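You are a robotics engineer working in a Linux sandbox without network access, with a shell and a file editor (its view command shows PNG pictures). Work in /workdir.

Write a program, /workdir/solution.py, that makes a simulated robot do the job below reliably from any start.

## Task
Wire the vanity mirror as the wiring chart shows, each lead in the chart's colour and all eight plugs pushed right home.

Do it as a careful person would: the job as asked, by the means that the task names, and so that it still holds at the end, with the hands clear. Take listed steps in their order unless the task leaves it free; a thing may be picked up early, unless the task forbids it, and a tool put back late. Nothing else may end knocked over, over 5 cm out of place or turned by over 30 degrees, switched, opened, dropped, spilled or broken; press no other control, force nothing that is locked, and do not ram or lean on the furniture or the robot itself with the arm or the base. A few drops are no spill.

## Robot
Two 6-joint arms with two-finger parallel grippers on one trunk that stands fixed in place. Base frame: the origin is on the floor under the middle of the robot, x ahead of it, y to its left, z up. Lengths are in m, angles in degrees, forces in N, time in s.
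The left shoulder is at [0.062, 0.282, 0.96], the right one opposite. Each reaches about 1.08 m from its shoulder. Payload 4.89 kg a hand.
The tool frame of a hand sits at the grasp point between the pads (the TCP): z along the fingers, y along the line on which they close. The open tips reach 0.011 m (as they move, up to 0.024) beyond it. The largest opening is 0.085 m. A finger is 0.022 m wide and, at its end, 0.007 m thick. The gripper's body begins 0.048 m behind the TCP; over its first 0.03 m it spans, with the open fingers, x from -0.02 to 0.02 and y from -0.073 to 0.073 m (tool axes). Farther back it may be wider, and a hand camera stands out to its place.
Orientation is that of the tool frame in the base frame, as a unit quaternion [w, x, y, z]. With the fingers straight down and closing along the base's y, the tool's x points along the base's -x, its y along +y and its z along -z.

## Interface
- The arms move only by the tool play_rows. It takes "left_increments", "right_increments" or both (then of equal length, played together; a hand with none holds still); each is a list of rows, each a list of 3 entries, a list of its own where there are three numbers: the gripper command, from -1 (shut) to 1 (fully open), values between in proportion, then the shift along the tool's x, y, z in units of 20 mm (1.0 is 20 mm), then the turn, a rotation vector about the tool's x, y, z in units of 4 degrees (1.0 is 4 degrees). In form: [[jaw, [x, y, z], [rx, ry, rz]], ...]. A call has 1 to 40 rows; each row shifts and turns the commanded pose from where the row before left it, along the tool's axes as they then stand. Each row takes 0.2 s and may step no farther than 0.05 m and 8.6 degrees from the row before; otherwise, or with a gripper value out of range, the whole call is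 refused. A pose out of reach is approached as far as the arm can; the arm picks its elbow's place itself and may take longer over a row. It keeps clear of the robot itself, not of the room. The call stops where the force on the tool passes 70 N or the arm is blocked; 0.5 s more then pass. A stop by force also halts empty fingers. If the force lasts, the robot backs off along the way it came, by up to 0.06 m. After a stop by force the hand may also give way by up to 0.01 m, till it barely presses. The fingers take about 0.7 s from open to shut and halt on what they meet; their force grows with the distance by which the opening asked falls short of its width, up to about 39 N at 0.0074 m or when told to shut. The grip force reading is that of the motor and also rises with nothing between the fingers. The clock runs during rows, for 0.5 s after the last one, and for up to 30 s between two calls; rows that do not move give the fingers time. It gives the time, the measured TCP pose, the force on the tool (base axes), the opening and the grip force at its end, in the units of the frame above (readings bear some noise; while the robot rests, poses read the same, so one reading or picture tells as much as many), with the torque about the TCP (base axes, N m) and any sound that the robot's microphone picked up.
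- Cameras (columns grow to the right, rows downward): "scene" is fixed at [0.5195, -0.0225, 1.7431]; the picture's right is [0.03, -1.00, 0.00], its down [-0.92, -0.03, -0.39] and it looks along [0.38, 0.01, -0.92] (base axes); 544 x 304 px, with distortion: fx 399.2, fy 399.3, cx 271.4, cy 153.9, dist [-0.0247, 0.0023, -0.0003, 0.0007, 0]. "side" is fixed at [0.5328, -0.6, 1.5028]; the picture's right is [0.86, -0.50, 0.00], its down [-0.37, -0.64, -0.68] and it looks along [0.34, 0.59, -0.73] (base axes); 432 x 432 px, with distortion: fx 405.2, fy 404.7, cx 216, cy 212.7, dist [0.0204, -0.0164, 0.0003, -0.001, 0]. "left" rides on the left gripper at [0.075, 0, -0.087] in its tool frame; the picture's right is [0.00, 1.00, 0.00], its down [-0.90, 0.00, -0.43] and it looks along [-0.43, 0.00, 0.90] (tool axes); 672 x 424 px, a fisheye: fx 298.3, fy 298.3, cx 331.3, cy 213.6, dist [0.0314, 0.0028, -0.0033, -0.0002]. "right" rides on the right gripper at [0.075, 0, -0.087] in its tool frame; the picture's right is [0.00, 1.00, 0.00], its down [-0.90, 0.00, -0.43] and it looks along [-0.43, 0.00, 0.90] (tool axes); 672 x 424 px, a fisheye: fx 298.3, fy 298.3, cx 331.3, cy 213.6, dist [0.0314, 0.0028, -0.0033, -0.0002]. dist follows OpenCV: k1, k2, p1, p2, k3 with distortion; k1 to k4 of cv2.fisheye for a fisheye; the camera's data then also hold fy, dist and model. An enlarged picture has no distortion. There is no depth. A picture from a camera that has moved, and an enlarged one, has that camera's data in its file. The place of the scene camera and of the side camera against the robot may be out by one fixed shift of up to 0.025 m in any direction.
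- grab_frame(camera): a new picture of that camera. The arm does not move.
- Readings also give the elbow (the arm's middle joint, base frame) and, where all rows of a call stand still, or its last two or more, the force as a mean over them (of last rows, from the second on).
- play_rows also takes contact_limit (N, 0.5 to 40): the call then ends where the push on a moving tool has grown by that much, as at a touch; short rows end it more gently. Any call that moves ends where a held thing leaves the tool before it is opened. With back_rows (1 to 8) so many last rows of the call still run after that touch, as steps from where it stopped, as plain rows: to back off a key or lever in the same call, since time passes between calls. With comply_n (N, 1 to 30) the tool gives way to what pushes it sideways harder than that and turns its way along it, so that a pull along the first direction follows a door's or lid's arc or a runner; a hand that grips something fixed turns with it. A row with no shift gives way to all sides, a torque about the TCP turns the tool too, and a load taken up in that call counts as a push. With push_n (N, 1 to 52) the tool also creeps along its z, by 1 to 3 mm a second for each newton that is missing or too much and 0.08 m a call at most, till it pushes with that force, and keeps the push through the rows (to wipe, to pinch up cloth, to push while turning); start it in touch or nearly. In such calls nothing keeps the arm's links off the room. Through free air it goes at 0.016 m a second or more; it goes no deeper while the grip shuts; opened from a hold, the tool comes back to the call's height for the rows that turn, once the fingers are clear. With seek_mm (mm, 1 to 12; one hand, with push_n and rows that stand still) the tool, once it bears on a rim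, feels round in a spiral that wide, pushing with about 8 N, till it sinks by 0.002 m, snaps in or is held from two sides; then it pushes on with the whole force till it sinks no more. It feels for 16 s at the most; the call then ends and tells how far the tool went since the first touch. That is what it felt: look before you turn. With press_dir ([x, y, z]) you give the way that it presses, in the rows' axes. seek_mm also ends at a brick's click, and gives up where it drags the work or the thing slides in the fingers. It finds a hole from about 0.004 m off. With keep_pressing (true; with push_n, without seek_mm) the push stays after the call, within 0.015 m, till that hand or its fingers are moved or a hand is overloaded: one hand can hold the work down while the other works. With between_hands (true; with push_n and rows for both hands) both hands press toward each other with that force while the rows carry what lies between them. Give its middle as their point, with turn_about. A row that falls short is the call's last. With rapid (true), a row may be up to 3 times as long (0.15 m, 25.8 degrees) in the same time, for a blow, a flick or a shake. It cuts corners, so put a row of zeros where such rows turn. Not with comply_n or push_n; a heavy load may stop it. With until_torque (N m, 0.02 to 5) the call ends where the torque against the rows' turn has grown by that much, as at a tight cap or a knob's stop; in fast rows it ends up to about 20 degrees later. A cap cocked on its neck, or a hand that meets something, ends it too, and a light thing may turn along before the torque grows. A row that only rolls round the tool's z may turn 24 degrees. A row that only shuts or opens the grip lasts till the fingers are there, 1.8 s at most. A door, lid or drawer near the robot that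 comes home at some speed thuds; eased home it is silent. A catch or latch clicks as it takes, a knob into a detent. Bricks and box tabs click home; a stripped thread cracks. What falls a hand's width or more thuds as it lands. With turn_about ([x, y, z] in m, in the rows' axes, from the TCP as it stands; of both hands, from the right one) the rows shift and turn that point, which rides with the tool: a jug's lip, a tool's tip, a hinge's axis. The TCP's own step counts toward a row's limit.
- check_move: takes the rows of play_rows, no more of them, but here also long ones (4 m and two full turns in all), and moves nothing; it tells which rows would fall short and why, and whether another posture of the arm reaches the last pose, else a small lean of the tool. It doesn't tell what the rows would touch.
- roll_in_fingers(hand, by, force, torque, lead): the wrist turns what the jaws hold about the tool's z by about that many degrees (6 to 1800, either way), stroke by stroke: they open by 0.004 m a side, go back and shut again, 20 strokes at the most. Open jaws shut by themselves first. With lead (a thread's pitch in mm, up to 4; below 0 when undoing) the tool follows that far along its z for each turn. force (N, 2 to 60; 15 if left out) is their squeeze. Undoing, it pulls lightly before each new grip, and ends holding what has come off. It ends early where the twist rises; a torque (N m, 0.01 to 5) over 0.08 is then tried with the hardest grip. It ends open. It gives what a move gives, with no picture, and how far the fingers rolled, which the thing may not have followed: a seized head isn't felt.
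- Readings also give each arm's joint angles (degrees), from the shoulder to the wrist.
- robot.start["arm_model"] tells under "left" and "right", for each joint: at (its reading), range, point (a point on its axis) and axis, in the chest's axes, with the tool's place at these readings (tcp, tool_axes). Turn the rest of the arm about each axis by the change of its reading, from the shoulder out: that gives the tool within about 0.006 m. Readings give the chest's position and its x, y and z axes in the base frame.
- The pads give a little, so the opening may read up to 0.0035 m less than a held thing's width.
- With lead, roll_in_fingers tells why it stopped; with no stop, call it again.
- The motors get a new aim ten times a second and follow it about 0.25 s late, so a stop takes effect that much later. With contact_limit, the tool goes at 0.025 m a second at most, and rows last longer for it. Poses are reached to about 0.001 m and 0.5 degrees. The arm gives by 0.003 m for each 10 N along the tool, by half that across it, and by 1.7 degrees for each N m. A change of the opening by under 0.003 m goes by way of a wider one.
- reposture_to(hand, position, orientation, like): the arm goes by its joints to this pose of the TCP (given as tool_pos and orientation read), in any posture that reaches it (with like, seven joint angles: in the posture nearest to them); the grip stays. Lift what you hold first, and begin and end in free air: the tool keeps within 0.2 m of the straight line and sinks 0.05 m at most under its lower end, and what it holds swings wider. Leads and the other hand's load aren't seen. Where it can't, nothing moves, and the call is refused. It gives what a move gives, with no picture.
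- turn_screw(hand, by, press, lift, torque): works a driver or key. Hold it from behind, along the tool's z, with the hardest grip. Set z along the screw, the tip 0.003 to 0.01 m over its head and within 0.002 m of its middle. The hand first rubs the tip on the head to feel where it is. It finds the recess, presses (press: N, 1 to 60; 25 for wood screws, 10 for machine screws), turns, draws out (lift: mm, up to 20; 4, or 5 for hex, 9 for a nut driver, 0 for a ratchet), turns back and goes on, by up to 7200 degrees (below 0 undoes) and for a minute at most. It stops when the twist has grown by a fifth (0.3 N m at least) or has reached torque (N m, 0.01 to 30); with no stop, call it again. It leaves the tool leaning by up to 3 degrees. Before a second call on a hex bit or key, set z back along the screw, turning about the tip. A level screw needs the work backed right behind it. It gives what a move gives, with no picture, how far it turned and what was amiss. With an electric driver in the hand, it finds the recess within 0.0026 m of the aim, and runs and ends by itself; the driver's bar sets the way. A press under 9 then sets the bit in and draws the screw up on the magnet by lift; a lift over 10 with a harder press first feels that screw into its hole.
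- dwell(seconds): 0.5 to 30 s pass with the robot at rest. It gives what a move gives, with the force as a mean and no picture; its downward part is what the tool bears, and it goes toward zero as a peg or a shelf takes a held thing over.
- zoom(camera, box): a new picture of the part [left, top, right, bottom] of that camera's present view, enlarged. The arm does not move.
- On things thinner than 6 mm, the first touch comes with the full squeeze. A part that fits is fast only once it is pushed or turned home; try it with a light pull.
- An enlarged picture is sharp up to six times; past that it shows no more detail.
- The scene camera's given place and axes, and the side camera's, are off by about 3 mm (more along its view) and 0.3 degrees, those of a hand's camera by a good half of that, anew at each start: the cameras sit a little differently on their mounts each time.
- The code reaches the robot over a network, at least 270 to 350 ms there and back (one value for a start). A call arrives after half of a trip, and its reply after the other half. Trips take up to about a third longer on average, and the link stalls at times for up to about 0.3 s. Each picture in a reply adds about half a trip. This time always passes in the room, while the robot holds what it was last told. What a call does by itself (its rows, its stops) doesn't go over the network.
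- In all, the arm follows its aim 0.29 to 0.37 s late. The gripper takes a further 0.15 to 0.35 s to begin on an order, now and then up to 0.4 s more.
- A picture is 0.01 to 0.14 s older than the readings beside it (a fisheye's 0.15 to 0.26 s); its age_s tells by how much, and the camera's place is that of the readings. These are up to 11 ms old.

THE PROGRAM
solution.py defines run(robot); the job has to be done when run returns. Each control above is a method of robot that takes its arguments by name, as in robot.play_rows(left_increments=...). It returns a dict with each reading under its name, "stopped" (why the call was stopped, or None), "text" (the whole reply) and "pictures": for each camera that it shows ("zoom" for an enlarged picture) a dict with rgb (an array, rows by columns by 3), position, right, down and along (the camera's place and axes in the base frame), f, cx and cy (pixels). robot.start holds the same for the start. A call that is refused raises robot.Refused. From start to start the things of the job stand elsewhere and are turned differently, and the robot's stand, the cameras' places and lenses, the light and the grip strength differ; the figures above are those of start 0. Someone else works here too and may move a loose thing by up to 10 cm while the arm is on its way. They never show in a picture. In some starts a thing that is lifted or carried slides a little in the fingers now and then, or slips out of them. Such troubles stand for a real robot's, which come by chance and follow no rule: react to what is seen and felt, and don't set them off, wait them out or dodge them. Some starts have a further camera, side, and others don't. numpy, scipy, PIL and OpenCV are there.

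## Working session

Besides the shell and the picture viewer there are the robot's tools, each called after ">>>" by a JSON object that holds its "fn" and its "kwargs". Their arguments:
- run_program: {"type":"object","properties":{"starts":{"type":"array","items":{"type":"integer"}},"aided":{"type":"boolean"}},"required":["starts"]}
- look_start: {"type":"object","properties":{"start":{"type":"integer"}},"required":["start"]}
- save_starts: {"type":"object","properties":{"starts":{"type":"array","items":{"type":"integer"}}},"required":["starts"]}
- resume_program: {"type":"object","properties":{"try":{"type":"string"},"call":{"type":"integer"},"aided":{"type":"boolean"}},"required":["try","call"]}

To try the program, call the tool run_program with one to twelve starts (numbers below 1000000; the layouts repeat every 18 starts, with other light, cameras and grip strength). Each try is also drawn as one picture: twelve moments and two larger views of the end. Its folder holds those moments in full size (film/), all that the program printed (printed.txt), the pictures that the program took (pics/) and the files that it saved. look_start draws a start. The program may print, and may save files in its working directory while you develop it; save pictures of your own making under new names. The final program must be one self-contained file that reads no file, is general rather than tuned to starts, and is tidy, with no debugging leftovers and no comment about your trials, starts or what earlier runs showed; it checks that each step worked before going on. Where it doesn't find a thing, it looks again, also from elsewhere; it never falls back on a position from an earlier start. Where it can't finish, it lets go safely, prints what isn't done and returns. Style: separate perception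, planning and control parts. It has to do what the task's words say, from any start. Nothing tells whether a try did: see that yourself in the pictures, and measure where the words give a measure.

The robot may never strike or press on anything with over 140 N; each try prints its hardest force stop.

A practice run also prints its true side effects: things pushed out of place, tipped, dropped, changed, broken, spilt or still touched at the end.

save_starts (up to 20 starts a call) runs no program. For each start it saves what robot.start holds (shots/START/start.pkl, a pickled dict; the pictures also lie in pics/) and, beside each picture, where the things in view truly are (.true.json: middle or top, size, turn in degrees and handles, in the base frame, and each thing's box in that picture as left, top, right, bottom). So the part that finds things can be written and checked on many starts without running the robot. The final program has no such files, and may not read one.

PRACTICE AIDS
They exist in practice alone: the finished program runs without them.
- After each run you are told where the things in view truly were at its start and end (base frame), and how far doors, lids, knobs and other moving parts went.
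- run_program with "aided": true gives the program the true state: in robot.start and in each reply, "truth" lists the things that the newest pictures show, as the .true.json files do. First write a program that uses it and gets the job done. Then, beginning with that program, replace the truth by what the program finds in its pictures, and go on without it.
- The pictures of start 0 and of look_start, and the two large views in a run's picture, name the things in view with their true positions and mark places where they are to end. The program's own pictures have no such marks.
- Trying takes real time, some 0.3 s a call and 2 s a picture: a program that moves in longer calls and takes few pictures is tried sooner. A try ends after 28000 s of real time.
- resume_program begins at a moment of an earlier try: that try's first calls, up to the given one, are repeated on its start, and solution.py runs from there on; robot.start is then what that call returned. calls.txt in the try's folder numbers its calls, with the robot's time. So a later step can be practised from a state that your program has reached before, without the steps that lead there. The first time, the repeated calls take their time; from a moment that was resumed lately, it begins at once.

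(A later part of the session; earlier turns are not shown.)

```bash
cd /workdir && cat src/f_plan.py src/g_control.py
```

```text
# ----------------------------------------------------------------------------
# Planning
# ----------------------------------------------------------------------------

class Reach:
    """One arm's joints, to tell which poses it can take."""
    MARGIN = np.array([4.0, 4.0, 12.0, 4.0, 4.0, 2.0])      # the elbow must not go quite straight

    def __init__(self, start, hand):
        model, chest, frame = start["arm_model"][hand], np.array(start["chest position"]), np.array(start["chest axes"])
        joints = [i for i, axis in enumerate(model["axis"]) if any(axis)]
        self.at, self.range = np.array(model["at"])[joints], np.array(model["range"])[joints]
        self.points = chest + np.array(model["point"])[joints] @ frame
        self.axes = np.array(model["axis"])[joints] @ frame
        self.tcp, self.R = chest + model["tcp"] @ frame, (model["tool_axes"] @ frame).T
        self.side = SIDE_OF[hand]
        self.yaw = self.tool_yaw(self.R, self.at)

    def tool_yaw(self, R, angles):
        """The tool's yaw, counted on as far as the wrist has turned."""
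        return near_angle(yaw_of(R[:, 1]) - 90.0, self.side * (angles[-1] - angles[0]))

    def forward(self, angles):
        """The tool's place and axes, and how each joint moves them."""
        shift, turn, points, axes = np.zeros(3), np.eye(3), [], []
        for point, axis, angle in zip(self.points, self.axes, np.radians(angles - self.at)):
            points.append(shift + turn @ point)
            axes.append(turn @ axis)
            turn = turn @ cv2.Rodrigues(axis * angle)[0]
            shift = points[-1] - turn @ point
        tcp = shift + turn @ self.tcp
        return tcp, turn @ self.R, np.hstack([np.cross(axes, tcp - np.array(points)), axes]).T

    def allows(self, *poses):
        return all(self.solves(pose) for pose in poses)

    def solves(self, pose):
        angles, R = self.at.copy(), pose.R
        angles[-1] += self.side * (pose.yaw - self.yaw)
        for _ in range(25):
            tcp, now, jacobian = self.forward(angles)
            miss = np.concatenate([pose.p - tcp, cv2.Rodrigues(R @ now.T)[0].ravel()])
            if np.abs(miss).max() < 0.001:
                return bool(np.all((angles > self.range[:, 0] + self.MARGIN) & (angles < self.range[:, 1] - self.MARGIN)))
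            step = np.degrees(np.linalg.solve(jacobian.T @ jacobian + 1e-4 * np.eye(6), jacobian.T @ miss))
            angles += step * min(1.0, 25.0 / np.abs(step).max())
        return False


def view_pose(reach, target, yaw, pitch, distance, angle, aside=0.0):
    """A pose that has the target at this distance from the camera and this angle from the tool's z.

    The tool is turned and leant as little as it takes to be within reach; None if nothing helps.
    """
    seen = CAMERA_AT + distance * np.array([-np.sin(np.radians(angle)), 0.0, np.cos(np.radians(angle))]) + [0.0, aside, 0.0]
    for share, lean in itertools.product((1.0, 0.92, 0.8, 0.6, 0.3, 0.0), (0.0, 12.0, 24.0)):
        pose = pose_placing(seen, target, share * yaw, pitch + lean)
        if reach.allows(pose):
            return pose
    return None


@dataclass
class Grasp:
    pose: Pose
    opening: float      # on the way down
    plug: Plug

    def held(self, pose=None):
        """The plug in the tool frame, once fingers closing at this pose have squared it up."""
        plug = self.plug.into_tool(pose or self.pose)
        return Plug(plug.colour, plug.centre * [1.0, 0.0, 1.0], unit(plug.axis * [1.0, 0.0, 1.0]))


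TIP_CLEARANCE = 0.001
CARRY_Z, LANE_U, STANDOFF_U = 0.04, -0.095, -0.036


def grasp_pose(plug, yaw, pitch, reverse=False):
    """The pose that has a plug deep in the pads, with its front standing clear of them."""
    c, s = np.cos(np.radians(pitch)), np.sin(np.radians(pitch))
    ahead = FINGER_HALF_WIDTH * c + FINGER_TIP * s - (0.013 if reverse else 0.009)
    below = FINGER_HALF_WIDTH * s + FINGER_TIP * c + TIP_CLEARANCE - BODY_RADIUS
    centre = np.array([ahead, 0.0, -below]) @ Pose(np.zeros(3), 0.0, pitch).R
    return pose_placing(centre, plug.centre, yaw, pitch + rise_of(plug.axis) * (-1 if reverse else 1))


def pose_holding(held, centre, yaw):
    """The pose, with this yaw, that has a held plug level at this place."""
    axis = Pose(np.zeros(3), 0.0, 0.0).R @ held.axis
    return pose_placing(held.centre, centre, yaw, -rise_of(axis * np.sign(axis[0])))


def finger_points(pose, opening):
    """Points under the fingertips and on their way as they close, and on the fingers' backs higher up."""
    rungs = [(y, FINGER_TIP) for y in np.linspace(BODY_RADIUS, opening / 2 + FINGER_THICKNESS, 5)]
    rungs += [(opening / 2 + 0.014, FINGER_TIP - 0.012), (opening / 2 + 0.024, FINGER_TIP - 0.034)]
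    points = [(x, way * y, z) for x in np.linspace(-1, 1, 5) * FINGER_HALF_WIDTH for way in (1, -1) for y, z in rungs]
    return pose.p + np.array(points) @ pose.R.T


class Planner:
    """Grasps and routes for one arm and one lead, given the sockets that already hold a plug."""

    def __init__(self, reach, mirror, lead, home):
        self.reach, self.mirror, self.lead, self.home = reach, mirror, lead, home

    def lift_needed(self, points):
        """How far these points must rise to be clear of the mirror and the plugs in it."""
        height, local = self.mirror.surface(points, 0.001), self.mirror.local(points)
        for index in self.home:
            beside = (np.abs(local[:, 1] - SOCKET_V[index]) < BODY_RADIUS + 0.001) & (np.abs(local[:, 0] + 0.02) < 0.02)
            height[beside] = self.mirror.origin[2] + BODY_RADIUS
        return max(0.0, (height + 0.0008 - points[:, 2]).max())

    def grasps(self, plug, yaw, reverse=False):
        """Grasps within reach, the best first. yaw is the tool's when it is square to the plug."""
        for pitch, askew in itertools.product((6.0, 15.0, 25.0), (0.0, 4.0, -4.0, 8.0, -8.0, 12.0, -12.0)):
            pose = grasp_pose(plug, yaw + askew, pitch, reverse)
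            for opening in np.array([0.021, 0.017]) + 0.0004 * abs(askew):
                lift = self.lift_needed(finger_points(pose, opening))
                if lift < 0.003:
                    if self.reach.allows(pose, pose.shifted(0.07 * UP)):
                        yield Grasp(pose.shifted(lift * UP), opening, plug)
                    break

    def natural_yaw(self, plug, index):
        """A plug's heading, counted so that turning it toward its socket leaves no loop in the cable."""
        return near_angle(plug.yaw, self.mirror.yaw + self.lead.side * (-110.0 if index == self.lead.inner else 70.0))

    def carrying(self, grasp, u, v, yaw, z=CARRY_Z):
        return pose_holding(grasp.held(), self.mirror.point(u, v, z), yaw)

    def lift_off(self, grasp):
        """Straight up, and then out from beside or behind the boxes."""
        u, v, z = self.mirror.local(grasp.plug.centre)
        return [self.carrying(grasp, ahead, v, grasp.pose.yaw, max(CARRY_Z, z + 0.01)) for ahead in (u, min(u, LANE_U / 2))]

    def connection(self, plug, index):
        """A grasp and a route to above the socket's front, or None.

        A lead's first plug comes in along a lane in front of the boxes. With a short lead it goes
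        on past its socket, which draws the other plug up onto the mirror, clear of the other lead.
        """
        side, mirror = self.lead.side, self.mirror
        inward = mirror.yaw - 90.0 * side
        for grasp in self.grasps(plug, self.natural_yaw(plug, index)):
            lane = []
            if index == self.lead.inner and self.lead.outer not in self.home:
                if side * mirror.local(plug.centre)[1] > PLATE_HALF_V:
                    lane.append(self.carrying(grasp, LANE_U, side * PLATE_HALF_V, inward))
                farthest = 0.17 - self.lead.length if self.lead.length < 0.3 else 0.06
                turns = (self.carrying(grasp, LANE_U, side * v, inward, CARRY_Z + 0.02) for v in np.arange(farthest, 0.1, 0.02))
                lane += itertools.islice(filter(self.reach.allows, turns), 1)
            route = [*self.lift_off(grasp), *lane, self.carrying(grasp, STANDOFF_U, SOCKET_V[index], mirror.yaw)]
            if self.reach.allows(*route, pose_holding(grasp.held(), mirror.socket(index), mirror.yaw)):
                return grasp, route
        return None

    def relaying(self, plug, index):
        """A grasp, either way round, and a route to where the plug will be easy to take; or None."""
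        side = self.lead.side
        turn = self.mirror.yaw + side * (-75.0 if index == self.lead.inner else 45.0) - self.natural_yaw(plug, index)
        spot = 0.0 if self.lead.outer in self.home else 0.19 * side
        for share, reverse, laps in itertools.product((1.0, 0.7, 0.4), (False, True), (0, 1, -1)):
            yaw = near_angle(plug.yaw + 180.0 * reverse, 0.0) + 360.0 * laps
            if max(abs(yaw), abs(yaw + share * turn)) < 220.0:
                for grasp in self.grasps(plug, yaw, reverse):
                    route = [*self.lift_off(grasp), self.carrying(grasp, -0.06, spot, grasp.pose.yaw + share * turn)]
                    if self.reach.allows(*route):
                        return grasp, route
        return None


# ----------------------------------------------------------------------------
# Control
# ----------------------------------------------------------------------------

class Setback(Exception):
    """A step did not work; the job lets go and looks again."""


class Arm:
    """One arm with its gripper and camera. Poses are in the frame in which the cameras' places are given."""
    STILL = [[0.0] * 3, [0.0] * 3]

    def __init__(self, robot, hand):
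        self.robot, self.hand, self.side = robot, hand, SIDE_OF[hand]
        self.readings = robot.start
        self.reach = Reach(robot.start, hand)
        self.jaw, self.sounds = 1.0, ""
        self.lens = View(robot.start["pictures"][hand])
        self.lens_axes = self.lens.axes @ self.R
        self.bias = self.lens.position - self.read("tool_pos") - self.R @ CAMERA_AT

    def read(self, name):
        return np.array(self.readings[f"{self.hand}_{name}"], float)

    @property
    def R(self):
        return Rotation.from_quat(np.roll(self.read("orientation"), -1)).as_matrix()

    @property
    def pose(self):
        R = self.R
        yaw = self.reach.tool_yaw(R, self.read("joint angles"))
        return Pose(self.read("tool_pos") + self.bias, yaw, float(np.degrees(np.arctan2(R[:, 2] @ heading(yaw), -R[2, 2]))))

    @property
    def opening(self):
        return float(self.read("opening"))

    def play(self, steps, **options):
        self.readings = self.robot.play_rows(**{f"{self.hand}_increments": [[self.jaw, *step] for step in steps]}, **options)
        self.sounds += str(self.readings.get("heard", ""))
        return self.readings["stopped"]

    def move(self, *waypoints, step=0.04, turn=7.0, limit=None):
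        """Go through the waypoints. Returns why the arm stopped short, or None."""
        poses = [self.pose]
        for goal in waypoints:
            last = poses[-1]
            count = max(np.linalg.norm(goal.p - last.p) / step, np.hypot(goal.yaw - last.yaw, goal.pitch - last.pitch) / turn)
            poses += [last.toward(goal, share) for share in np.linspace(0, 1, int(count) + 2)[1:]]
        for first in range(1, len(poses), 38):
            p, R, steps = self.pose.p, self.R, []
            for pose in poses[first:first + 38]:
                spin = Rotation.from_matrix(R.T @ pose.R).as_rotvec(degrees=True)
                steps.append([((pose.p - p) @ R / 0.02).tolist(), (spin / 4.0).tolist()])
                p, R = pose.p, pose.R
            stopped = self.play(steps + [self.STILL] * 2, **({"contact_limit": limit} if limit else {}))
            if stopped:
                return stopped
        return None

    def go(self, *waypoints, **pace):
        """A move that is meant to touch nothing."""
        stopped = self.move(*waypoints, **pace)
        if stopped or np.linalg.norm(self.pose.p - waypoints[-1].p) > 0.015:
            raise Setback(f"the {self.hand} arm fell short: {stopped or 'out of reach'}")

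    def settle(self, goal):
        """Take out what is left of the miss after a move."""
        for _ in range(3):
            if np.linalg.norm(self.pose.p - goal.p) > 0.0005:
                self.go(goal)

    def travel(self, goal, height):
        """Go to a pose, passing over everything that is lower than this height."""
        self.go(*[end.at_height(height) for end in (self.pose, goal) if end.p[2] < height], goal)

    def aim_fingers(self, opening):
        """Set the opening that the fingers take during the next move."""
        self.jaw = min(1.0, 2.0 * opening / FULL_OPENING - 1.0)

    def set_fingers(self, opening):
        self.aim_fingers(opening)
        self.play([self.STILL] * 3)

    def picture(self):
        return View(self.robot.grab_frame(camera=self.hand)["pictures"][self.hand])

    def zoom(self, target, half_width):
        """An enlarged, square picture round a point."""
        local = self.lens_axes @ ((target - self.pose.p) @ self.R - CAMERA_AT)
        half = max(56.0, self.lens.focal[0] * np.arctan(half_width / np.linalg.norm(local)))
        size = np.array(self.lens.rgb.shape[1::-1])
        centre = np.clip(self.lens.pixels(local), 16, size - 16)
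        box = np.concatenate([np.maximum(centre - [half, half / 4], 0), np.minimum(centre + [half, half / 4], size)])
        return View(self.robot.zoom(camera=self.hand, box=[int(edge) for edge in box])["pictures"]["zoom"])
```

```bash
cd /workdir && cat src/h_job.py; cat dev/mk.sh dev/devtail.py
```

```text
# ----------------------------------------------------------------------------
# The job
# ----------------------------------------------------------------------------

PLUG_SCORE, SEATED_SCORE, HELD_SCORE = 0.42, 0.35, 0.35
HOME_GAP = 0.0013
SETBACKS_PER_LEAD = 5
SEARCH_SQUARES = ((0.03, 0.31, 0.5), (-0.02, 0.10, 0.5), (-0.06, 0.20, 0.24), (0.15, 0.15, 0.5), (0.03, 0.55, 0.5),
                  (-0.06, 0.04, 0.24))      # u, v toward the lead's side, size


class Job:
    def __init__(self, robot):
        self.arms = {hand: Arm(robot, hand) for hand in SIDE_OF}
        self.mounts = {hand: np.zeros(6) for hand in SIDE_OF}
        self.references = {}
        self.mirror = None
        self.working = None
        self.home = set()

    # -- moving about --

    @property
    def clear_height(self):
        return self.mirror.origin[2] + 0.085 if self.mirror else 0.0

    def park(self, arm):
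        arm.aim_fingers(FULL_OPENING)
        arm.travel(Pose(np.array([0.5, 0.5 * arm.side, 1.05]), 0.0, 0.0), self.clear_height + 0.05)

    def take_arm(self, side):
        """The arm of this side, with the other one out of its way."""
        arm = self.arms["left" if side > 0 else "right"]
        if arm is not self.working:
            self.park(self.arms["right" if side > 0 else "left"])
            self.working = arm
        return arm

    def look(self, arm, target, half_width, *stance):
        """An enlarged picture of a place, from the stance that view_pose takes."""
        pose = view_pose(arm.reach, target, *stance)
        if pose is None:
            raise Setback("a place cannot be looked at")
        arm.aim_fingers(FULL_OPENING)
        arm.travel(pose, self.clear_height - 0.02)
        return arm.zoom(target, half_width)

    def coloured(self, arm, view):
        return ColourView(view.corrected(self.mounts[arm.hand]), self.references[arm.hand])

    # -- the mirror --

    def locate_mirror(self):
        """Find the mirror, and with its sockets as marks, how each camera sits on its mount."""
        self.working = None
        for x, y, z in ((0.66, 0.0, 1.05), (0.60, -0.12, 1.12), (0.60, 0.12, 1.12), (0.72, 0.0, 1.15)):
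            for arm in sorted(self.arms.values(), key=lambda arm: -arm.side * y):
                arm.aim_fingers(FULL_OPENING)
                arm.travel(Pose(np.array([x, y + 0.22 * arm.side, z]), 0.0, 25.0), self.clear_height)
            for mirror in find_switches([arm.picture() for arm in self.arms.values()])[:1]:
                self.mirror = mirror
                if self.measure_mirror():
                    return
            self.working = None
        raise Setback("the mirror was not found")

    def measure_mirror(self):
        sightings = []
        for side in (-1, 1):
            arm, plain = self.take_arm(side), []
            stances = [(0.02, 0.13, 0.0, 30.0, 0.22, 23.0), (0.16, 0.13, 0.0, 30.0, 0.22, 23.0),
                       (0.10, 0.09, -40.0 * side, 20.0, 0.19, 27.0), (0.10, 0.09, 0.0, -5.0, 0.18, 42.0),
                       (0.10, 0.09, 40.0 * side, 20.0, 0.19, 27.0), (0.10, 0.09, 0.0, 45.0, 0.22, 15.0)]
            for v, half_width, yaw, *stance in stances:
                view = self.look(arm, self.mirror.point(0.0, side * v), half_width, self.mirror.yaw + yaw, *stance)
                seen = view.corrected(self.mounts[arm.hand])
                holes = known_holes(seen, self.mirror) if plain else switch_holes(seen, self.mirror)
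                if not holes and not plain:
                    return False
                plain.append(view)
                sightings.append((arm.hand, view, holes))
                self.mirror, self.mounts, miss = fit_mirror(self.mirror, sightings, self.mounts)
            self.references[arm.hand] = back_colour(plain[:2], self.mirror)
        return miss < 0.0005

    # -- finding plugs --

    def survey(self, arm, u, v, size):
        """A square of the table from above, and its middle."""
        target = self.mirror.point(u, v, MAT_Z)
        yaw = self.mirror.yaw - 90.0 * arm.side
        return self.coloured(arm, self.look(arm, target, size / 2, yaw, 0.0, 0.1 + 0.53 * size, 11.0)), target

    def free_plugs(self, arm, colour, u, v, size):
        """The plugs of a colour in a square that are in no socket, each confirmed in an enlarged picture."""
        view, centre = self.survey(arm, u, v, size)
        seated = [self.seated_plug(colour, index) for index in self.home]
        spots = [spot for spot in spot_plugs(view, self.mirror, colour, centre, size) if not any(map(spot.overlaps, seated))]
        plugs = []
        for spot in spots[:4]:
            if spot.score > max(0.25, 0.6 * spots[0].score):
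                plug = fit_lying(self.coloured(arm, arm.zoom(spot.centre, 0.06)), spot)
                note("spot", colour, self.mirror.local(plug.centre), plug.yaw, spot.score, plug.score)
                if plug.score > PLUG_SCORE and not any(map(plug.overlaps, plugs + seated)):
                    plugs.append(plug)
        return sorted(plugs, key=lambda plug: -plug.score)

    def find_ends(self, lead):
        """The lead's free plugs, each with the socket that it should go to, in the order to try."""
        arm = self.take_arm(lead.side)
        empty = [index for index in (lead.inner, lead.outer) if index not in self.home]
        outward = self.mirror.u + lead.side * self.mirror.v
        plugs = []
        for u, v, size in SEARCH_SQUARES:
            for plug in self.free_plugs(arm, lead.colour, u, lead.side * v, size):
                if lead.side * self.mirror.local(plug.centre)[1] > -0.15 and not any(map(plug.overlaps, plugs)):
                    plugs.append(plug)
            plugs = sorted(plugs, key=lambda plug: -plug.score)[:len(empty)]
            if len(plugs) == len(empty):
                return list(zip(sorted(plugs, key=lambda plug: plug.centre @ outward), empty))
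            if plugs and plugs[0].axis @ outward < -0.5:
                return [(plugs[0], lead.inner)]
        if not plugs:
            raise Setback(f"no free {lead.colour} plug was found")
        return [(plugs[0], lead.inner if plugs[0].axis @ outward < 0 else lead.outer)]

    def measure_plug(self, arm, rough, yaw):
        """A plug's pose from two close views."""
        if not arm.reach.allows(Pose(rough.centre + 0.03 * UP, yaw - 12.0 * np.sign(yaw), 15.0)):
            yaw -= 180.0 * round(yaw / 180.0)
        views = [self.coloured(arm, self.look(arm, rough.centre, 0.05, yaw, 10.0, 0.19, 12.0, aside)) for aside in (0.07, 0.0)]
        near = max(spot_plugs(views[1], self.mirror, rough.colour, rough.centre, 0.07, 3) + [fit_lying(views[1], rough)],
                   key=lambda plug: plug.score - 3.0 * np.linalg.norm(plug.centre - rough.centre))
        frame = np.column_stack([near.axis, np.cross(UP, near.axis), unit(near.centre - views[1].position)])
        plug = fit_plug(views, near, (0.002, 0.0012, 0.008, 4.0, 10.0), frame=frame)
        note("measured", self.mirror.local(plug.centre), plug.yaw, rise_of(plug.axis), near.score, plug.score)
        if plug.score < PLUG_SCORE:
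            raise Setback(f"the {plug.colour} plug is not where it was seen")
        lying = self.mirror.surface(plug.centre) + BODY_RADIUS
        if abs(plug.centre[2] - lying) < 0.0014:
            return Plug(plug.colour, np.array([*plug.centre[:2], lying]), heading(plug.yaw), plug.score)
        return plug

    def seated_plug(self, colour, index, gap=0.0):
        return Plug(colour, self.mirror.socket(index) + (HOME_U - gap) * self.mirror.u, self.mirror.u)

    def seat_gap(self, arm, colour, index):
        """How far a plug stands from home in this socket, seen from straight above; None if there is none in it."""
        guess = self.seated_plug(colour, index, 0.002)
        view = self.coloured(arm, self.look(arm, guess.centre, 0.04, self.mirror.yaw, 5.0, 0.19, -3.0))
        plug = fit_plug([view], guess, (0.003, 0.0005, 0.0, 1.0, 0.0), outline=SEATED_OUTLINE)
        u, v, _ = self.mirror.local(plug.centre)
        note("seat", SOCKETS[index], HOME_U - u, v - SOCKET_V[index], plug.score)
        return HOME_U - u if plug.score > SEATED_SCORE and abs(HOME_U - u) < 0.008 and abs(v - SOCKET_V[index]) < 0.002 else None

    # -- handling plugs --

    def pick(self, arm, grasp):
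        """Take hold of a plug; returns how it sits in the tool."""
        above = grasp.pose.shifted(0.018 * UP)
        arm.aim_fingers(grasp.opening)
        arm.go(above.at_height(max(arm.pose.p[2], above.p[2] + 0.02)))
        arm.go(above.shifted(0.02 * UP), step=0.02)
        arm.go(above, step=0.005, limit=8.0)
        arm.settle(above)
        if not arm.move(grasp.pose, step=0.003, limit=6.0):
            arm.settle(grasp.pose)
        short = arm.pose.p[2] - grasp.pose.p[2]
        if short > 0.004:
            raise Setback("something is under the fingers")
        held = grasp.held(arm.pose)
        arm.set_fingers(0.0)
        note("picked", arm.opening, short, arm.read("grasp_force"))
        self.check_hold(arm)
        return held

    def check_hold(self, arm):
        if abs(arm.opening - 0.0115) > 0.002:
            raise Setback("the fingers do not hold a plug")

    def carry(self, arm, route):
        """Carry a plug along a route; where its lead catches on something, lift it over."""
        for goal in route:
            for lifts in itertools.count():
                stopped = arm.move(goal, step=0.01, turn=4.0, limit=7.0)
                self.check_hold(arm)
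                if not stopped:
                    break
                note("snag", self.mirror.local(arm.pose.p), arm.read("force"), stopped[:60])
                if lifts == 3:
                    raise Setback("the lead is caught")
                arm.move(arm.pose.shifted(0.025 * UP - 0.01 * unit(goal.p - arm.pose.p)), step=0.01, limit=10.0)
                goal = goal.at_height(max(goal.p[2], arm.pose.p[2]))

    def put_down(self, arm):
        """Lower what the fingers hold until they touch something, and let go."""
        if arm.jaw == -1.0 and arm.opening > 0.002:
            tips = finger_points(arm.pose, arm.opening)
            drop = (tips[:, 2] - self.mirror.surface(tips)).min() - TIP_CLEARANCE
            arm.move(arm.pose.shifted(-max(drop, 0.0) * UP), step=0.004, limit=4.0)
        self.let_go(arm)

    def let_go(self, arm):
        if arm.jaw == -1.0:
            arm.set_fingers(max(0.022, arm.opening + 0.008))
        if arm.pose.p[2] < self.clear_height:
            arm.move(arm.pose.at_height(self.clear_height), step=0.012)

    def sight_in_hand(self, arm, held, touching=False):
        """How the plug now sits in the fingers, and the picture that tells.

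        One picture cannot tell a plug that has slid down from one that has slid back,
        unless the pin touches the box.
        """
        guess = held.out_of_tool(arm.pose)
        view = self.coloured(arm, arm.zoom(guess.centre + 0.012 * guess.axis, 0.025))
        sight = unit(guess.centre + 0.015 * guess.axis - view.position)
        plug = fit_held(view, guess, unit(guess.axis - (guess.axis @ sight) * sight))
        if touching:
            depth = self.mirror.local(plug.centre + PIN_END * plug.axis)[0] - FACE_U
            plug.centre = plug.centre - sight * depth / (sight @ self.mirror.u)
        note("in hand", (plug.centre - guess.centre), plug.score, touching)
        if plug.score < HELD_SCORE:
            raise Setback("the plug does not sit right in the fingers")
        return plug.into_tool(arm.pose), view

    def push(self, arm, held, socket):
        """Push a plug along its socket's axis until it is home or bears; whether it went in."""
        goal = pose_holding(held, socket + (HOME_U + 0.009) * self.mirror.u, self.mirror.yaw)
        arm.sounds = ""
        for limit in (15.0, 22.0):
            arm.move(goal, step=0.001, limit=limit)
            gap = HOME_U - self.mirror.local(held.out_of_tool(arm.pose).centre)[0]
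            note("pushed", limit, gap, arm.sounds, arm.opening)
            if "snap" in arm.sounds or gap > 0.003:
                break
        return "snap" in arm.sounds or gap < 0.001

    def insert(self, arm, held, index):
        """Line a held plug up with its socket by sight, and push it in."""
        mirror, socket = self.mirror, self.mirror.socket(index)
        standoff = pose_holding(held, socket + STANDOFF_U * mirror.u, mirror.yaw)
        arm.go(standoff, step=0.005, limit=7.0)
        self.check_hold(arm)
        arm.settle(standoff)
        try:
            held, view = self.sight_in_hand(arm, held)
            for pixel in known_holes(view, mirror, [index], 0.002).values():
                socket = view.on_plane(pixel, socket, mirror.u)
            note("socket", socket - mirror.socket(index))
            for _ in range(3):
                before = pose_holding(held, socket - (PIN_END + 0.003) * mirror.u, mirror.yaw)
                arm.go(before, step=0.004, limit=15.0)
                arm.settle(before)
                if self.push(arm, held, socket):
                    return
                self.check_hold(arm)
                held, _ = self.sight_in_hand(arm, held, touching=True)
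                arm.move(arm.pose.shifted(-0.004 * mirror.u), step=0.002)
            raise Setback(f"the plug did not go into {SOCKETS[index]}")
        except Setback:
            arm.move(standoff.shifted(-0.03 * mirror.u), step=0.004, limit=20.0)
            raise

    def review(self, lead, indices):
        """Look at these sockets of a lead, press home a plug that stands proud, and note which are done."""
        arm = self.take_arm(lead.side)
        for index in indices:
            self.home.discard(index)
            gap = self.seat_gap(arm, lead.colour, index)
            if gap is not None and gap > HOME_GAP:
                plug = self.seated_plug(lead.colour, index, gap)
                held = self.pick(arm, Grasp(grasp_pose(plug, self.mirror.yaw, 6.0).shifted(-0.002 * self.mirror.u), 0.021, plug))
                self.push(arm, held, self.mirror.socket(index))
                self.let_go(arm)
                gap = self.seat_gap(arm, lead.colour, index)
            if gap is not None and gap <= HOME_GAP:
                self.home.add(index)

    def connect(self, lead, plug, index):
        """Bring a plug into its socket, laying it down on the way if need be; False if there is no way to take it."""
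        arm = self.take_arm(lead.side)
        planner = Planner(arm.reach, self.mirror, lead, self.home)
        for _ in range(3):
            plug = self.measure_plug(arm, plug, planner.natural_yaw(plug, index))
            direct = planner.connection(plug, index)
            plan = direct or planner.relaying(plug, index)
            if plan is None:
                return False
            grasp, route = plan
            note("plan", "direct" if direct else "relay", SOCKETS[index], grasp.pose.yaw, grasp.pose.pitch, grasp.opening)
            held = self.pick(arm, grasp)
            self.carry(arm, route)
            if direct:
                self.insert(arm, held, index)
                self.let_go(arm)
                self.review(lead, [index])
                if index not in self.home:
                    raise Setback(f"the plug is not home in {SOCKETS[index]}")
                return True
            u, v, _ = self.mirror.local(held.out_of_tool(arm.pose).centre)
            self.put_down(arm)
            plugs = self.free_plugs(arm, lead.colour, u, v, 0.2)
            if not plugs:
                raise Setback(f"the {lead.colour} plug is not where it was laid")
            plug = min(plugs, key=lambda plug: np.linalg.norm(plug.centre - self.mirror.point(u, v)))
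        return False

    def wire_lead(self, lead):
        sockets, setbacks, unsure = (lead.inner, lead.outer), 0, False
        while setbacks < SETBACKS_PER_LEAD and (unsure or not self.home.issuperset(sockets)):
            try:
                if unsure:
                    self.review(lead, sockets)
                    unsure = False
                elif not any(self.connect(lead, plug, index) for plug, index in self.find_ends(lead)):
                    raise Setback(f"the {lead.colour} plug cannot be taken where it lies")
            except Setback as setback:
                print(f"{SOCKETS[lead.inner]} to {SOCKETS[lead.outer]}: {setback}")
                self.put_down(self.working)
                setbacks, unsure = setbacks + 1, True

    def wire(self):
        self.locate_mirror()
        for _ in range(2):
            for lead in WIRING:
                self.wire_lead(lead)
            for lead in sorted(WIRING, key=lambda lead: lead.side):
                self.review(lead, (lead.inner, lead.outer))
            if len(self.home) == len(SOCKETS):
                break
        self.survey(self.working, -0.02, 0.03, 0.6)


def run(robot):
    job = Job(robot)
    job.wire()
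    for arm in job.arms.values():
        job.park(arm)
    missing = [name for index, name in enumerate(SOCKETS) if index not in job.home]
    print("Not plugged in: " + ", ".join(missing) if missing else "All eight plugs are home.")
#!/bin/bash
cd /workdir; cat src/*.py dev/devtail.py $1 > solution.py; python -c "import ast;ast.parse(open('solution.py').read())"; python -m pyflakes solution.py 2>/dev/null; wc -l solution.py


# ---- dev only ----
import pickle, time, traceback
_S = {"t": 0, "n": 0, "log": [], "truth": None}
def note(*a):
    f = lambda x: (np.round(x * 1000, 1).tolist() if isinstance(x, np.ndarray) and np.abs(x).max() < 0.7 else np.round(x, 1).tolist()) if isinstance(x, np.ndarray) else (round(float(x), 4) if isinstance(x, (float, np.floating)) else x)
    with open("notes.txt", "a") as o: _print("[%d t%.0f]" % (_S["n"], _S["t"]), *[f(x) for x in a], file=o)
_print = print
def print(*a):
    note("PRINT", *a); _print(*a)
class _Spy:
    def __init__(s, r): s._r = r; s.start = r.start; s.Refused = r.Refused
    def __getattr__(s, name):
        def call(**k):
            r = getattr(s._r, name)(**k); _S["n"] += 1; _S["t"] = r.get("time_s", _S["t"])
            if r.get("truth"): _S["truth"] = r["truth"]
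            if r.get("heard") and "snap" not in str(r["heard"]): note("HEARD", r["heard"])
            if r.get("pictures"):
                j = _S.get("job")
                _S["log"].append(dict(n=_S["n"], hand=k.get("camera"), truth=r.get("truth"), by=[f.name for f in traceback.extract_stack()[-6:-1]],
                    mirror=j.mirror and (j.mirror.origin, j.mirror.yaw), mounts=dict(j.mounts), refs=dict(j.references),
                    pose=j.arms[k["camera"]].pose.__dict__ if k.get("camera") in j.arms else None, pic={a: b for a, b in list(r["pictures"].values())[0].items() if a != "rgb"}))
            return r
        return call
_init = Job.__init__
def _init2(s, r): _init(s, r); _S["job"] = s
Job.__init__ = _init2
_run = run
def run(robot):
    t0 = time.time()
    try: _run(_Spy(robot))
    except Exception: print(traceback.format_exc()[-700:])
    note("END", time.time() - t0, time.process_time())
    pickle.dump(_S["log"], open("log.pkl", "wb"))
```

```bash
cd /workdir && cat src/d_mirror.py src/e_plug.py
```

```text
# ----------------------------------------------------------------------------
# Perception: the mirror and its sockets
# ----------------------------------------------------------------------------

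@dataclass
class Mirror:
    origin: np.ndarray
    yaw: float

    @property
    def u(self):
        return heading(self.yaw)

    @property
    def v(self):
        return heading(self.yaw + 90.0)

    def point(self, u, v, z=0.0):
        return self.origin + u * self.u + v * self.v + z * UP

    def local(self, points):
        return (points - self.origin) @ np.column_stack([self.u, self.v, UP])

    def socket(self, index):
        return self.point(0.0, SOCKET_V[index])

    def surface(self, points, margin=0.0):
        """Height of the mat, the mirror's back or a box under these points, grown by a margin."""
        local = self.local(points)
        u, v = local[..., 0], np.abs(local[..., 1])
        plate = (u > PLATE_U[0] - margin) & (u < PLATE_U[1] + margin) & (v < PLATE_HALF_V + margin)
        boxes = (u > -margin) & (u < BOX_DEPTH + margin) & (v < PLATE_HALF_V - 0.01 + margin)
        return self.origin[2] + np.where(boxes, BOX_Z, np.where(plate, PLATE_Z, MAT_Z))


def blue_patches(view):
    """Convex outlines of the larger strongly blue patches of a picture."""
    r, g, b = np.moveaxis(cv2.GaussianBlur(view.rgb, (0, 0), 0.7).astype(np.float32) + 8.0, -1, 0)
    mask = ((b > 1.55 * r) & (b > 1.2 * g) & (b > 35)).astype(np.uint8)
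    mask = cv2.morphologyEx(mask, cv2.MORPH_CLOSE, np.ones((5, 5), np.uint8))
    outlines = cv2.findContours(mask, cv2.RETR_EXTERNAL, cv2.CHAIN_APPROX_NONE)[0]
    hulls = [cv2.convexHull(o)[:, 0].astype(np.float32) for o in outlines if cv2.contourArea(o) > 250]
    return sorted(hulls, key=cv2.contourArea, reverse=True)[:6]


def find_switches(views):
    """Rough mirrors from the blue touch switch in two overviews; the lowest first, as the chart shows one too."""
    corners = np.array(list(itertools.product((0, 1), (-0.5, 0.5), (-0.5, 0.5)))) * SWITCH_SIZE
    corners[:, 2] += (BOX_Z + PLATE_Z) / 2
    compass = np.array([heading(a)[:2] for a in range(0, 360, 20)]).T

    def misfit(x, hulls):
        box = x[:3] + corners @ Rotation.from_euler("z", x[3]).as_matrix().T
        return np.concatenate([(view.project(box) @ compass).max(0) - (hull @ compass).max(0)
                               for view, hull in zip(views, hulls)])

    found = []
    for hulls in itertools.product(*[blue_patches(view) for view in views]):
        rays = [view.rays((hull.min(0) + hull.max(0)) / 2) for view, hull in zip(views, hulls)]
        middle, miss = triangulate([view.position for view in views], rays)
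        if miss > 0.02 or (middle - views[0].position) @ rays[0] < 0.1:
            continue
        fit = optimize.least_squares(misfit, [*middle - [0.03, 0, 0], 0.0], args=(hulls,), loss="soft_l1", x_scale=0.01)
        if np.abs(fit.fun).mean() < 6.0 and abs(fit.x[3]) < 1.0:
            found.append(Mirror(fit.x[:3], float(np.degrees(fit.x[3]))))
    return sorted(found, key=lambda mirror: mirror.origin[2])


def find_holes(view, mirror, v, width, height):
    """Dark discs of a socket's size on the boxes' fronts around v: (pixel, mirror v, mirror z, score)."""
    step = 0.00025
    points = grid(mirror.point(0.0, v), -mirror.v, -UP, width, height, step)
    value = view.sample(points).max(-1).astype(np.float32)
    light = cv2.GaussianBlur(np.log(value + 12.0), (0, 0), 1.0)
    angles = np.arange(16) * np.pi / 8

    def around(radius):
        return np.array([np.roll(light, (round(radius / step * np.sin(a)), round(radius / step * np.cos(a))), (0, 1))
                         for a in angles])

    inner = around(SOCKET_RADIUS - 0.001)
    rim = np.maximum(around(SOCKET_RADIUS + 0.0004), around(SOCKET_RADIUS + 0.0009))
    score = np.sort(rim - inner, 0)[1] - np.abs(inner - light).mean(0)
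    score[~view.shows(points, 14)] = 0
    score[:16], score[-16:], score[:, :16], score[:, -16:] = 0, 0, 0, 0
    peaks = (score > 0.1) & (score == cv2.dilate(score, np.ones((25, 25), np.uint8)))
    holes = []
    for row, column in np.argwhere(peaks):
        x, y = centre_of_disc(light, column, row, SOCKET_RADIUS / step)
        point = points[0, 0] - x * step * mirror.v - y * step * UP
        holes.append((view.project(point), *mirror.local(point)[1:], float(score[row, column])))
    return sorted(holes, key=lambda hole: -hole[3])


def centre_of_disc(light, x, y, radius):
    """The middle of a dark disc, from where its edge lies all round."""
    angles = np.arange(36)[:, None] * np.pi / 18
    radii = np.linspace(0.65, 1.3, 27) * radius
    basis = np.hstack([np.cos(angles), np.sin(angles), np.ones_like(angles)])
    for _ in range(3):
        profile = ndimage.map_coordinates(light, [y + radii * np.sin(angles), x + radii * np.cos(angles)], order=1)
        weight = np.maximum(np.gradient(profile, axis=1), 0) ** 3 + 1e-12
        dx, dy, _ = np.linalg.lstsq(basis, (weight * radii).sum(1) / weight.sum(1), rcond=None)[0]
        x, y = x + dx, y + dy
    return x, y


def switch_holes(view, mirror):
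    """The switch's four sockets, while the mirror is only roughly known: {socket: pixel}."""
    holes = sorted(find_holes(view, mirror, 0.0, 0.16, 0.05)[:9], key=lambda hole: -hole[1])
    best, best_score = {}, 0.0
    for four in itertools.combinations(holes, 4):
        places = np.array([hole[1:3] for hole in four])
        steps = np.diff(places, axis=0)
        even = np.abs(steps - steps.mean(0)).max() < 0.0015
        spaced = np.abs(steps - [SOCKET_V[SWITCH[1]] - SOCKET_V[SWITCH[0]], 0.0]).max() < 0.004
        score = sum(hole[3] for hole in four)
        if even and spaced and score > best_score:
            best, best_score = {index: hole[0] for index, hole in zip(SWITCH, four)}, score
    return best


def known_holes(view, mirror, indices=range(len(SOCKETS)), within=0.005):
    """Those sockets that are seen about where they are expected: {socket: pixel}."""
    size = 2 * within + 0.009
    found = {index: find_holes(view, mirror, SOCKET_V[index], size, size)
             for index in indices if view.shows(mirror.socket(index))}
    return {index: holes[0][0] for index, holes in found.items() if holes}


def fit_mirror(mirror, sightings, mounts, fit_mounts=True):
    """Fit the mirror, and each camera's seat on its mount, to sightings (hand, view, {socket: pixel}).

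    A mount is a shift and a turn along the camera's axes. Returns the mirror, the mounts
    and the typical miss in metres.
    """
    hands = sorted({hand for hand, _, _ in sightings}) if fit_mounts else []
    spread = np.array([0.002] * 3 + [0.003] * 3)

    def unpack(x):
        seats = dict(mounts, **dict(zip(hands, x[4:].reshape(-1, 6))))
        return Mirror(mirror.origin + x[:3], mirror.yaw + float(np.degrees(x[3]))), seats

    def misses(model, seats):
        result = []
        for hand, view, holes in sightings:
            view = view.corrected(seats[hand])
            for index, pixel in holes.items():
                local = view.local(model.socket(index))
                result.extend((view.pixels(local) - pixel) / view.focal * local[2])
        return np.array(result)

    def residuals(x):
        model, seats = unpack(x)
        return np.concatenate([misses(model, seats) / 0.00015, x[:4] / 0.05, *[seats[hand] / spread for hand in hands]])

    start = np.concatenate([np.zeros(4), *[mounts[hand] for hand in hands]])
    model, seats = unpack(optimize.least_squares(residuals, start, loss="soft_l1", x_scale=0.001).x)
    return model, seats, float(np.median(np.abs(misses(model, seats))))


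# ----------------------------------------------------------------------------
# Perception: plugs and cables
# ----------------------------------------------------------------------------

@dataclass
class Plug:
    colour: str
    centre: np.ndarray      # of the body
    axis: np.ndarray        # toward the pin
    score: float = 0.0

    @property
    def yaw(self):
        return yaw_of(self.axis)

    def overlaps(self, other):
        """Whether the two are too near, seen from above, to be different plugs."""
        offset = (self.centre - other.centre) * [1.0, 1.0, 0.0]
        return abs(offset @ other.axis) < 0.03 and np.linalg.norm(np.cross(offset, other.axis)) < 0.01

    def into_tool(self, pose):
        return Plug(self.colour, (self.centre - pose.p) @ pose.R, self.axis @ pose.R, self.score)

    def out_of_tool(self, pose):
        return Plug(self.colour, pose.p + pose.R @ self.centre, pose.R @ self.axis, self.score)


def back_colour(views, mirror):
    """The colour in which a camera sees the mirror's bare back: its reference for all other colours."""
    points = grid(mirror.point(-0.06, 0.0, PLATE_Z), mirror.u, mirror.v, 0.06, 0.32, 0.004)
    return np.median(np.concatenate([view.sample(points)[view.shows_past_fingers(points)] for view in views]), 0)


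WHITE_WARMTH = 0.1


def tones(rgb, reference):
    """Lightness, greenness and warmth against the reference colour. What is overexposed counts as white."""
    r, g, b = np.moveaxis(np.log((rgb.astype(np.float32) + 10) / (reference.astype(np.float32) + 10)), -1, 0)
    burnt = (ramp(rgb.max(-1), 246.0, 253.0) * (rgb.min(-1) > 200)).astype(np.float32)
    return np.stack([(r + g + b) / 3, g - (r + b) / 2, r - b + burnt * (WHITE_WARMTH - (r - b))], -1)


def likeness(tone, colour):
    """How much these tones look like a lead's colour, from 0 to 1."""
    light, green, warm = np.moveaxis(tone, -1, 0)
    if colour == "red":
        return ramp(warm, 0.42, 0.62) * ramp(green, -0.08, -0.16)
    if colour == "black":
        return ramp(light, -0.5, -0.75) * ramp(green, 0.16, 0.09) * ramp(np.abs(warm), 0.35, 0.25)
    return ramp(light, -0.6, -0.35) * ramp(green, 0.15, 0.09) * ramp(warm, 0.3, 0.2) * ramp(warm, 0.025, 0.065)


class Ground:
    """One view unrolled over the mat and the mirror, seen from straight above."""
    STEP = 0.001

    def __init__(self, view, mirror, centre, size, height):
        points = grid(centre, mirror.u, mirror.v, size, size, self.STEP)
        points[..., 2] = mirror.surface(points) + height
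        self.mirror, self.points = mirror, points
        self.seen = view.shows_past_fingers(points)
        self.tone = view.sample(points, view.toned(self.STEP * 0.4, centre))

    def likeness(self, colour):
        """Where the colour shows; the print on a white label does not count as white."""
        light = self.tone[..., 0]
        plain = ramp(cv2.dilate(light, np.ones((3, 3), np.uint8)) - light, 0.3, 0.15) if colour == "white" else 1.0
        return (likeness(self.tone, colour) * plain * self.seen).astype(np.float32)

    def read(self, image, points):
        """An image of this patch at these points; 0 outside."""
        cells = (points - self.points[0, 0])[..., :2] @ np.array([self.mirror.v[:2], self.mirror.u[:2]]).T / self.STEP
        return ndimage.map_coordinates(image, np.moveaxis(cells, -1, 0), order=1)


class ColourView(View):
    """A view whose colours are read against a reference."""

    def __init__(self, view, reference):
        self.__dict__.update(view.__dict__)
        self.tone, self.smoothed = tones(self.rgb, reference), {}

    def toned(self, blur, place):
        """The tones, smoothed over this length at that place."""
        pixels = max(0.5, round(4 * blur * self.focal[0] / max(self.local(place)[2], 0.08)) / 4)
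        if pixels not in self.smoothed:
            self.smoothed[pixels] = cv2.GaussianBlur(self.tone, (0, 0), pixels)
        return self.smoothed[pixels]


def plug_template(yaw):
    """Weights that add up to 1 where a plug of the sought colour lies with this heading."""
    x, y = np.meshgrid(*[np.arange(-34, 35) * Ground.STEP] * 2)
    s = x * np.cos(np.radians(yaw)) + y * np.sin(np.radians(yaw))
    w = np.abs(y * np.cos(np.radians(yaw)) - x * np.sin(np.radians(yaw)))
    parts = [(0.75, (np.abs(s) < 0.011) & (w < 0.005)),
             (0.25, (s < -0.013) & (s > -0.030) & (w < 0.002)),
             (-0.6, (np.abs(s) < 0.012) & (w > 0.008) & (w < 0.012)),
             (-0.25, (s > 0.015) & (s < 0.028) & (w < 0.007) & ((w > 0.004) | (s > 0.024))),
             (-0.25, (s < -0.017) & (s > -0.028) & (w > 0.0055) & (w < 0.009))]
    return sum(weight * part / part.sum() for weight, part in parts).astype(np.float32)


def spot_plugs(view, mirror, colour, centre, size, count=8):
    """What may be plugs of a colour in a square patch of one view, the likeliest first."""
    ground = Ground(view, mirror, centre, size, BODY_RADIUS)
    image = ground.likeness(colour)
    yaws = np.arange(0, 360, 10)
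    match = np.array([cv2.filter2D(image, -1, plug_template(yaw), borderType=cv2.BORDER_CONSTANT) for yaw in yaws])
    turns, rows, columns = np.nonzero(match > 0.3)
    if not len(turns):
        return []
    centres, axes = ground.points[rows, columns], np.array([heading(mirror.yaw + yaw) for yaw in yaws])[turns]
    scores = np.concatenate([plug_scores(view, colour, WHOLE_OUTLINE, centres[i:i + 2000], axes[i:i + 2000], 0.0011)
                             for i in range(0, len(turns), 2000)]) * (0.7 + 0.3 * match[turns, rows, columns])
    plugs = []
    while len(plugs) < count and scores.max() > 0.15:
        best = scores.argmax()
        plugs.append(fit_lying(view, Plug(colour, centres[best], axes[best]), 200))
        scores[np.linalg.norm((centres - centres[best])[:, :2], axis=1) < 0.012] = 0.0
    plugs.sort(key=lambda plug: -plug.score)
    return [plug for i, plug in enumerate(plugs) if not any(plug.overlaps(better) for better in plugs[:i])]


def fit_lying(view, guess, samples=300):
    """A plug fitted in one view at the height of a guess, whichever way it points."""
    ways = [Plug(guess.colour, guess.centre, way * guess.axis) for way in (1, -1)]
    return max((fit_plug([view], plug, (0.003, 0.0015, 0.0, 6.0, 0.0), samples) for plug in ways), key=lambda plug: plug.score)


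def both_sides(rows):
    """An outline from its one half. Columns: along, across, bulge of a rim, bulge of the round tip,
    normal (along, across), weight."""
    half = np.array(rows, float)
    return np.vstack([half, half * [1, -1, 1, 1, 1, -1, 1]])


def rim_rows(s, angles, weight):
    way, radius = np.sign(s), BODY_RADIUS - 0.0001
    return [(s, radius * np.sin(a), way * radius * np.cos(a), 0, way * np.cos(a), 0.5 * np.sin(a), weight)
            for a in np.radians(angles)]


def pin_rows(angles, weight):
    return [(PIN_END - PIN_RADIUS, PIN_RADIUS * np.sin(a), 0, PIN_RADIUS * np.cos(a), np.cos(a), np.sin(a), weight)
            for a in np.radians(angles)] + [(0.0175, PIN_RADIUS, 0, 0, 0, 1, 0.6)]


BODY_ROWS = ([(s, BODY_RADIUS - 0.0001, 0, 0, 0, 1, 1.0) for s in np.linspace(-0.010, 0.011, 7)]
             + [(s, np.interp(s, (SLEEVE_END, -BODY_HALF), SLEEVE_RADII[::-1]), 0, 0, -0.14, 0.99, 0.8)
                for s in (-0.021, -0.019, -0.017)]
             + [(-0.025, CABLE_RADIUS, 0, 0, 0, 1, 0.5)] + rim_rows(0.0003 - BODY_HALF, (50, 62), 1.3))
WHOLE_OUTLINE = both_sides(BODY_ROWS + rim_rows(BODY_HALF, (35, 47, 62), 1.3) + pin_rows((12, 45, 90), 0.8))
SEATED_OUTLINE = both_sides(BODY_ROWS)
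FRONT_OUTLINE = both_sides(rim_rows(BODY_HALF, range(4, 66, 8), 1.0) + pin_rows((10, 35, 60, 90), 0.6))
INSIDE = np.array([(s, w) for s in np.linspace(-0.009, 0.009, 7) for w in (-0.0038, 0, 0.0038)]
                  + [(-0.015, 0), (-0.018, 0), (-0.021, 0), (-0.025, 0), (-0.028, 0)])


def outline_scores(view, outline, centres, axes, reach):
    """For each pose of a plug, how well its outline lies on edges of the picture; and its direction across the view."""
    tone = view.toned(reach / 2, centres[0])
    s, w, rim, tip, normal_s, normal_w, weight = [column[None, :, None] for column in outline.T]
    centres, axes = centres[:, None], axes[:, None]
    sight = unit(centres + s * axes - view.position)
    slant = (sight * axes).sum(-1, keepdims=True)
    depth, along = unit(sight - slant * axes), unit(axes - slant * sight)
    across = np.cross(axes, depth)
    points = centres + s * axes + w * across - np.sign(slant) * rim * depth + tip * along
    normals = unit(normal_s * along + normal_w * across)
    step = view.sample(points + reach * normals, tone) - view.sample(points - reach * normals, tone)
    contrast = np.linalg.norm(step * [1.0, 2.5, 2.0], axis=-1)
    return (contrast / (contrast + 0.25)) @ weight.ravel() / weight.sum(), across[:, :1]


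def plug_scores(view, colour, outline, centres, axes, reach):
    """For each pose, how well the outline fits, with the plug's colour unbroken within it."""
    edges, across = outline_scores(view, outline, centres, axes, reach)
    points = centres[:, None] + INSIDE[:, :1] * axes[:, None] + INSIDE[:, 1:] * across
    within = likeness(view.sample(points, view.toned(0.0002, centres[0])), colour).mean(1)
    return edges * (0.2 + 0.8 * within ** 3)


def fit_held(view, guess, way):
    """The plug between the fingers, from its front and its pin; it may have slid this way or back."""
    sideways = unit(np.cross(UP, guess.axis))
    slides, asides = np.meshgrid(np.arange(-0.007, 0.007, 0.00015), np.arange(-0.0016, 0.0016, 0.00015))
    centres = guess.centre + slides.reshape(-1, 1) * way + asides.reshape(-1, 1) * sideways
    axes = np.broadcast_to(guess.axis, centres.shape)
    scores = np.mean([outline_scores(view, FRONT_OUTLINE, centres, axes, reach)[0] for reach in (0.00025, 0.0005)], 0)
    return Plug(guess.colour, centres[scores.argmax()], guess.axis, float(scores.max()))


def fit_plug(views, guess, spread, samples=700, outline=WHOLE_OUTLINE, frame=None):
    """The plug pose that best fits the views, sought by narrowing random trials round a guess.

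    spread: how far to seek along the three columns of frame (along the plug, across it and
    up unless given) and in yaw and rise.
    """
    side = unit(np.cross(UP, guess.axis))
    over = np.cross(guess.axis, side)
    frame = np.column_stack([guess.axis, side, over]) if frame is None else frame
    random = np.random.default_rng(0)
    mean, shape = np.zeros(5), np.eye(5)
    for reach in (0.0015, 0.0015, 0.001, 0.001, 0.0007, 0.0007, 0.0005, 0.0005, 0.0005):
        trials = mean + random.standard_normal((samples, 5)) @ shape.T
        trials[0] = mean
        moves = trials * spread
        centres = guess.centre + moves[:, :3] @ frame.T
        axes = unit(guess.axis + np.radians(moves[:, 3:4]) * side + np.radians(moves[:, 4:5]) * over)
        scores = np.mean([plug_scores(view, guess.colour, outline, centres, axes, reach) for view in views], 0)
        order = np.argsort(-scores)
        elite = trials[order[:samples // 12]]
        mean, shape = elite.mean(0), np.linalg.cholesky(1.5 * np.cov(elite.T) + 1e-4 * np.eye(5))
    return Plug(guess.colour, centres[order[0]], axes[order[0]], float(scores[order[0]]))


def trace_cable(ground, plug):
    """Points along the cable behind a plug, 3 mm apart, across short gaps and as far as it shows."""
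    image = ground.likeness(plug.colour)
    point, yaw, path, gap = plug.centre + SLEEVE_END * plug.axis, plug.yaw + 180.0, [], 0
    turns = np.arange(-30, 31, 3)
    while gap < 6 and len(path) < 110:
        ways = np.array([heading(yaw + turn) for turn in turns])[:, None]
        ahead = point + np.array([0.003, 0.005, 0.007, 0.010])[:, None] * ways
        beside = 0.0045 * np.cross(UP, ways)
        ridge = (ground.read(image, ahead) - 0.5 * ground.read(image, ahead + beside)
                 - 0.5 * ground.read(image, ahead - beside)).mean(1)
        best = np.argmax(ridge - 0.0002 * turns ** 2)
        gap = gap + 1 if ridge[best] < 0.2 else 0
        point, yaw = ahead[best, 0], yaw + 0.7 * turns[best]
        path.append(point)
    path = np.array(path[:len(path) - gap]).reshape(-1, 3)
    path[:, 2] = ground.mirror.surface(path) + CABLE_RADIUS
    return path


def lies_under(ground, plug, other_colour):
    """Whether a cable of the other colour passes over this plug's cable."""
    path = trace_cable(ground, plug)
    if len(path) < 2:
        return False
    fine = np.concatenate([np.linspace(a, b, 3, endpoint=False) for a, b in zip(path, path[1:])])
    covered = ground.read(ground.likeness(other_colour) - ground.likeness(plug.colour), fine)
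    return bool((covered > 0.5).sum() >= 2)
```

```bash
cd /workdir && bash dev/mk.sh; cat dev/lib.py dev/v.py; ls runs; nproc
```

```text
1259 solution.py
import glob,pickle,sys,time
import numpy as np
np.set_printoptions(precision=4, suppress=True, linewidth=220)
_src=''.join(open(f).read() for f in sorted(glob.glob('/workdir/src/*.py')))
open('/workdir/dev/_all.py','w').write(_src)
from _all import *
from cam import sheet
import cv2,json
def runlog(run):
    d=glob.glob(f'/workdir/runs/{run}')[0]; log=pickle.load(open(d+'/log.pkl','rb'))
    fs=[f for f in sorted(glob.glob(d+'/pics/*.png'),key=lambda f:int(f.split('/')[-1].split('_')[0])) if not f.split('/')[-1].startswith('000')]
    assert len(fs)==len(log),(len(fs),len(log))
    for e,f in zip(log,fs): e['file']=f; e['id']=int(f.split('/')[-1].split('_')[0])
    return log
def eview(e):
    v=View(dict(e['pic'],rgb=cv2.imread(e['file'])[...,::-1].copy()))
    h=e['hand']
    return ColourView(v.corrected(e['mounts'][h]),e['refs'][h]) if h in e['refs'] else v
def draw(v,p,im=None,col=(0,255,255),OUTLINE=WHOLE_OUTLINE):
    im=v.rgb.copy() if im is None else im
    s,w,rim,tip=[c[:,None] for c in OUTLINE.T[:4]]
    sight=unit(p.centre+s*p.axis-v.position); sl=(sight@p.axis)[:,None]; depth,along=unit(sight-sl*p.axis),unit(p.axis-sl*sight); ac=np.cross(p.axis,depth)
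    for q in v.project(p.centre+s*p.axis+w*ac-np.sign(sl)*rim*depth+tip*along): cv2.circle(im,(int(round(q[0])),int(round(q[1]))),1,col,-1)
    return im
def crop(v,im,c,half,size=400):
    q=v.project(c); h=half*v.focal[0]/v.local(c)[2]; k=size/2/h
    return cv2.warpAffine(im,np.array([[k,0,size/2-k*q[0]],[0,k,size/2-k*q[1]]]),(size,size))
# v.py SIZE COLS run:n,n,... run:n  -> sheet of pictures by dev call number
from lib import *
ims=[]
for a in sys.argv[3:]:
    run,ns=a.split(':'); log=runlog(run)
    es=[e for e in log if ns in e['by']] if not ns[0].isdigit() and ns[0]!='-' else [log[int(n)] if n[0]=='-' else min(log,key=lambda e:abs(e['n']-int(n))) for n in ns.split(',')]
    for e in es:
        im=cv2.imread(e['file'])[::-1,::-1,::-1]; k=int(sys.argv[1])/max(im.shape)
        im=cv2.resize(np.ascontiguousarray(im),None,fx=k,fy=k,interpolation=cv2.INTER_AREA)
        cv2.putText(im,'%s #%d'%(run[9:],e['n']),(3,14),0,0.45,(255,255,0),1); ims.append(im)
sheet(ims,int(sys.argv[2]),'m0.png')
002_start3
003_start0
004_start0
005_start0
006_start0
007_start0
008_start0
009_start1
010_start10
010_start11
010_start12
010_start14
010_start15
010_start16
010_start17
010_start3
010_start4
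010_start5
011_start0
011_start1
011_start10
011_start2
012_start0
013_start0
013_start10
013_start2
2
```

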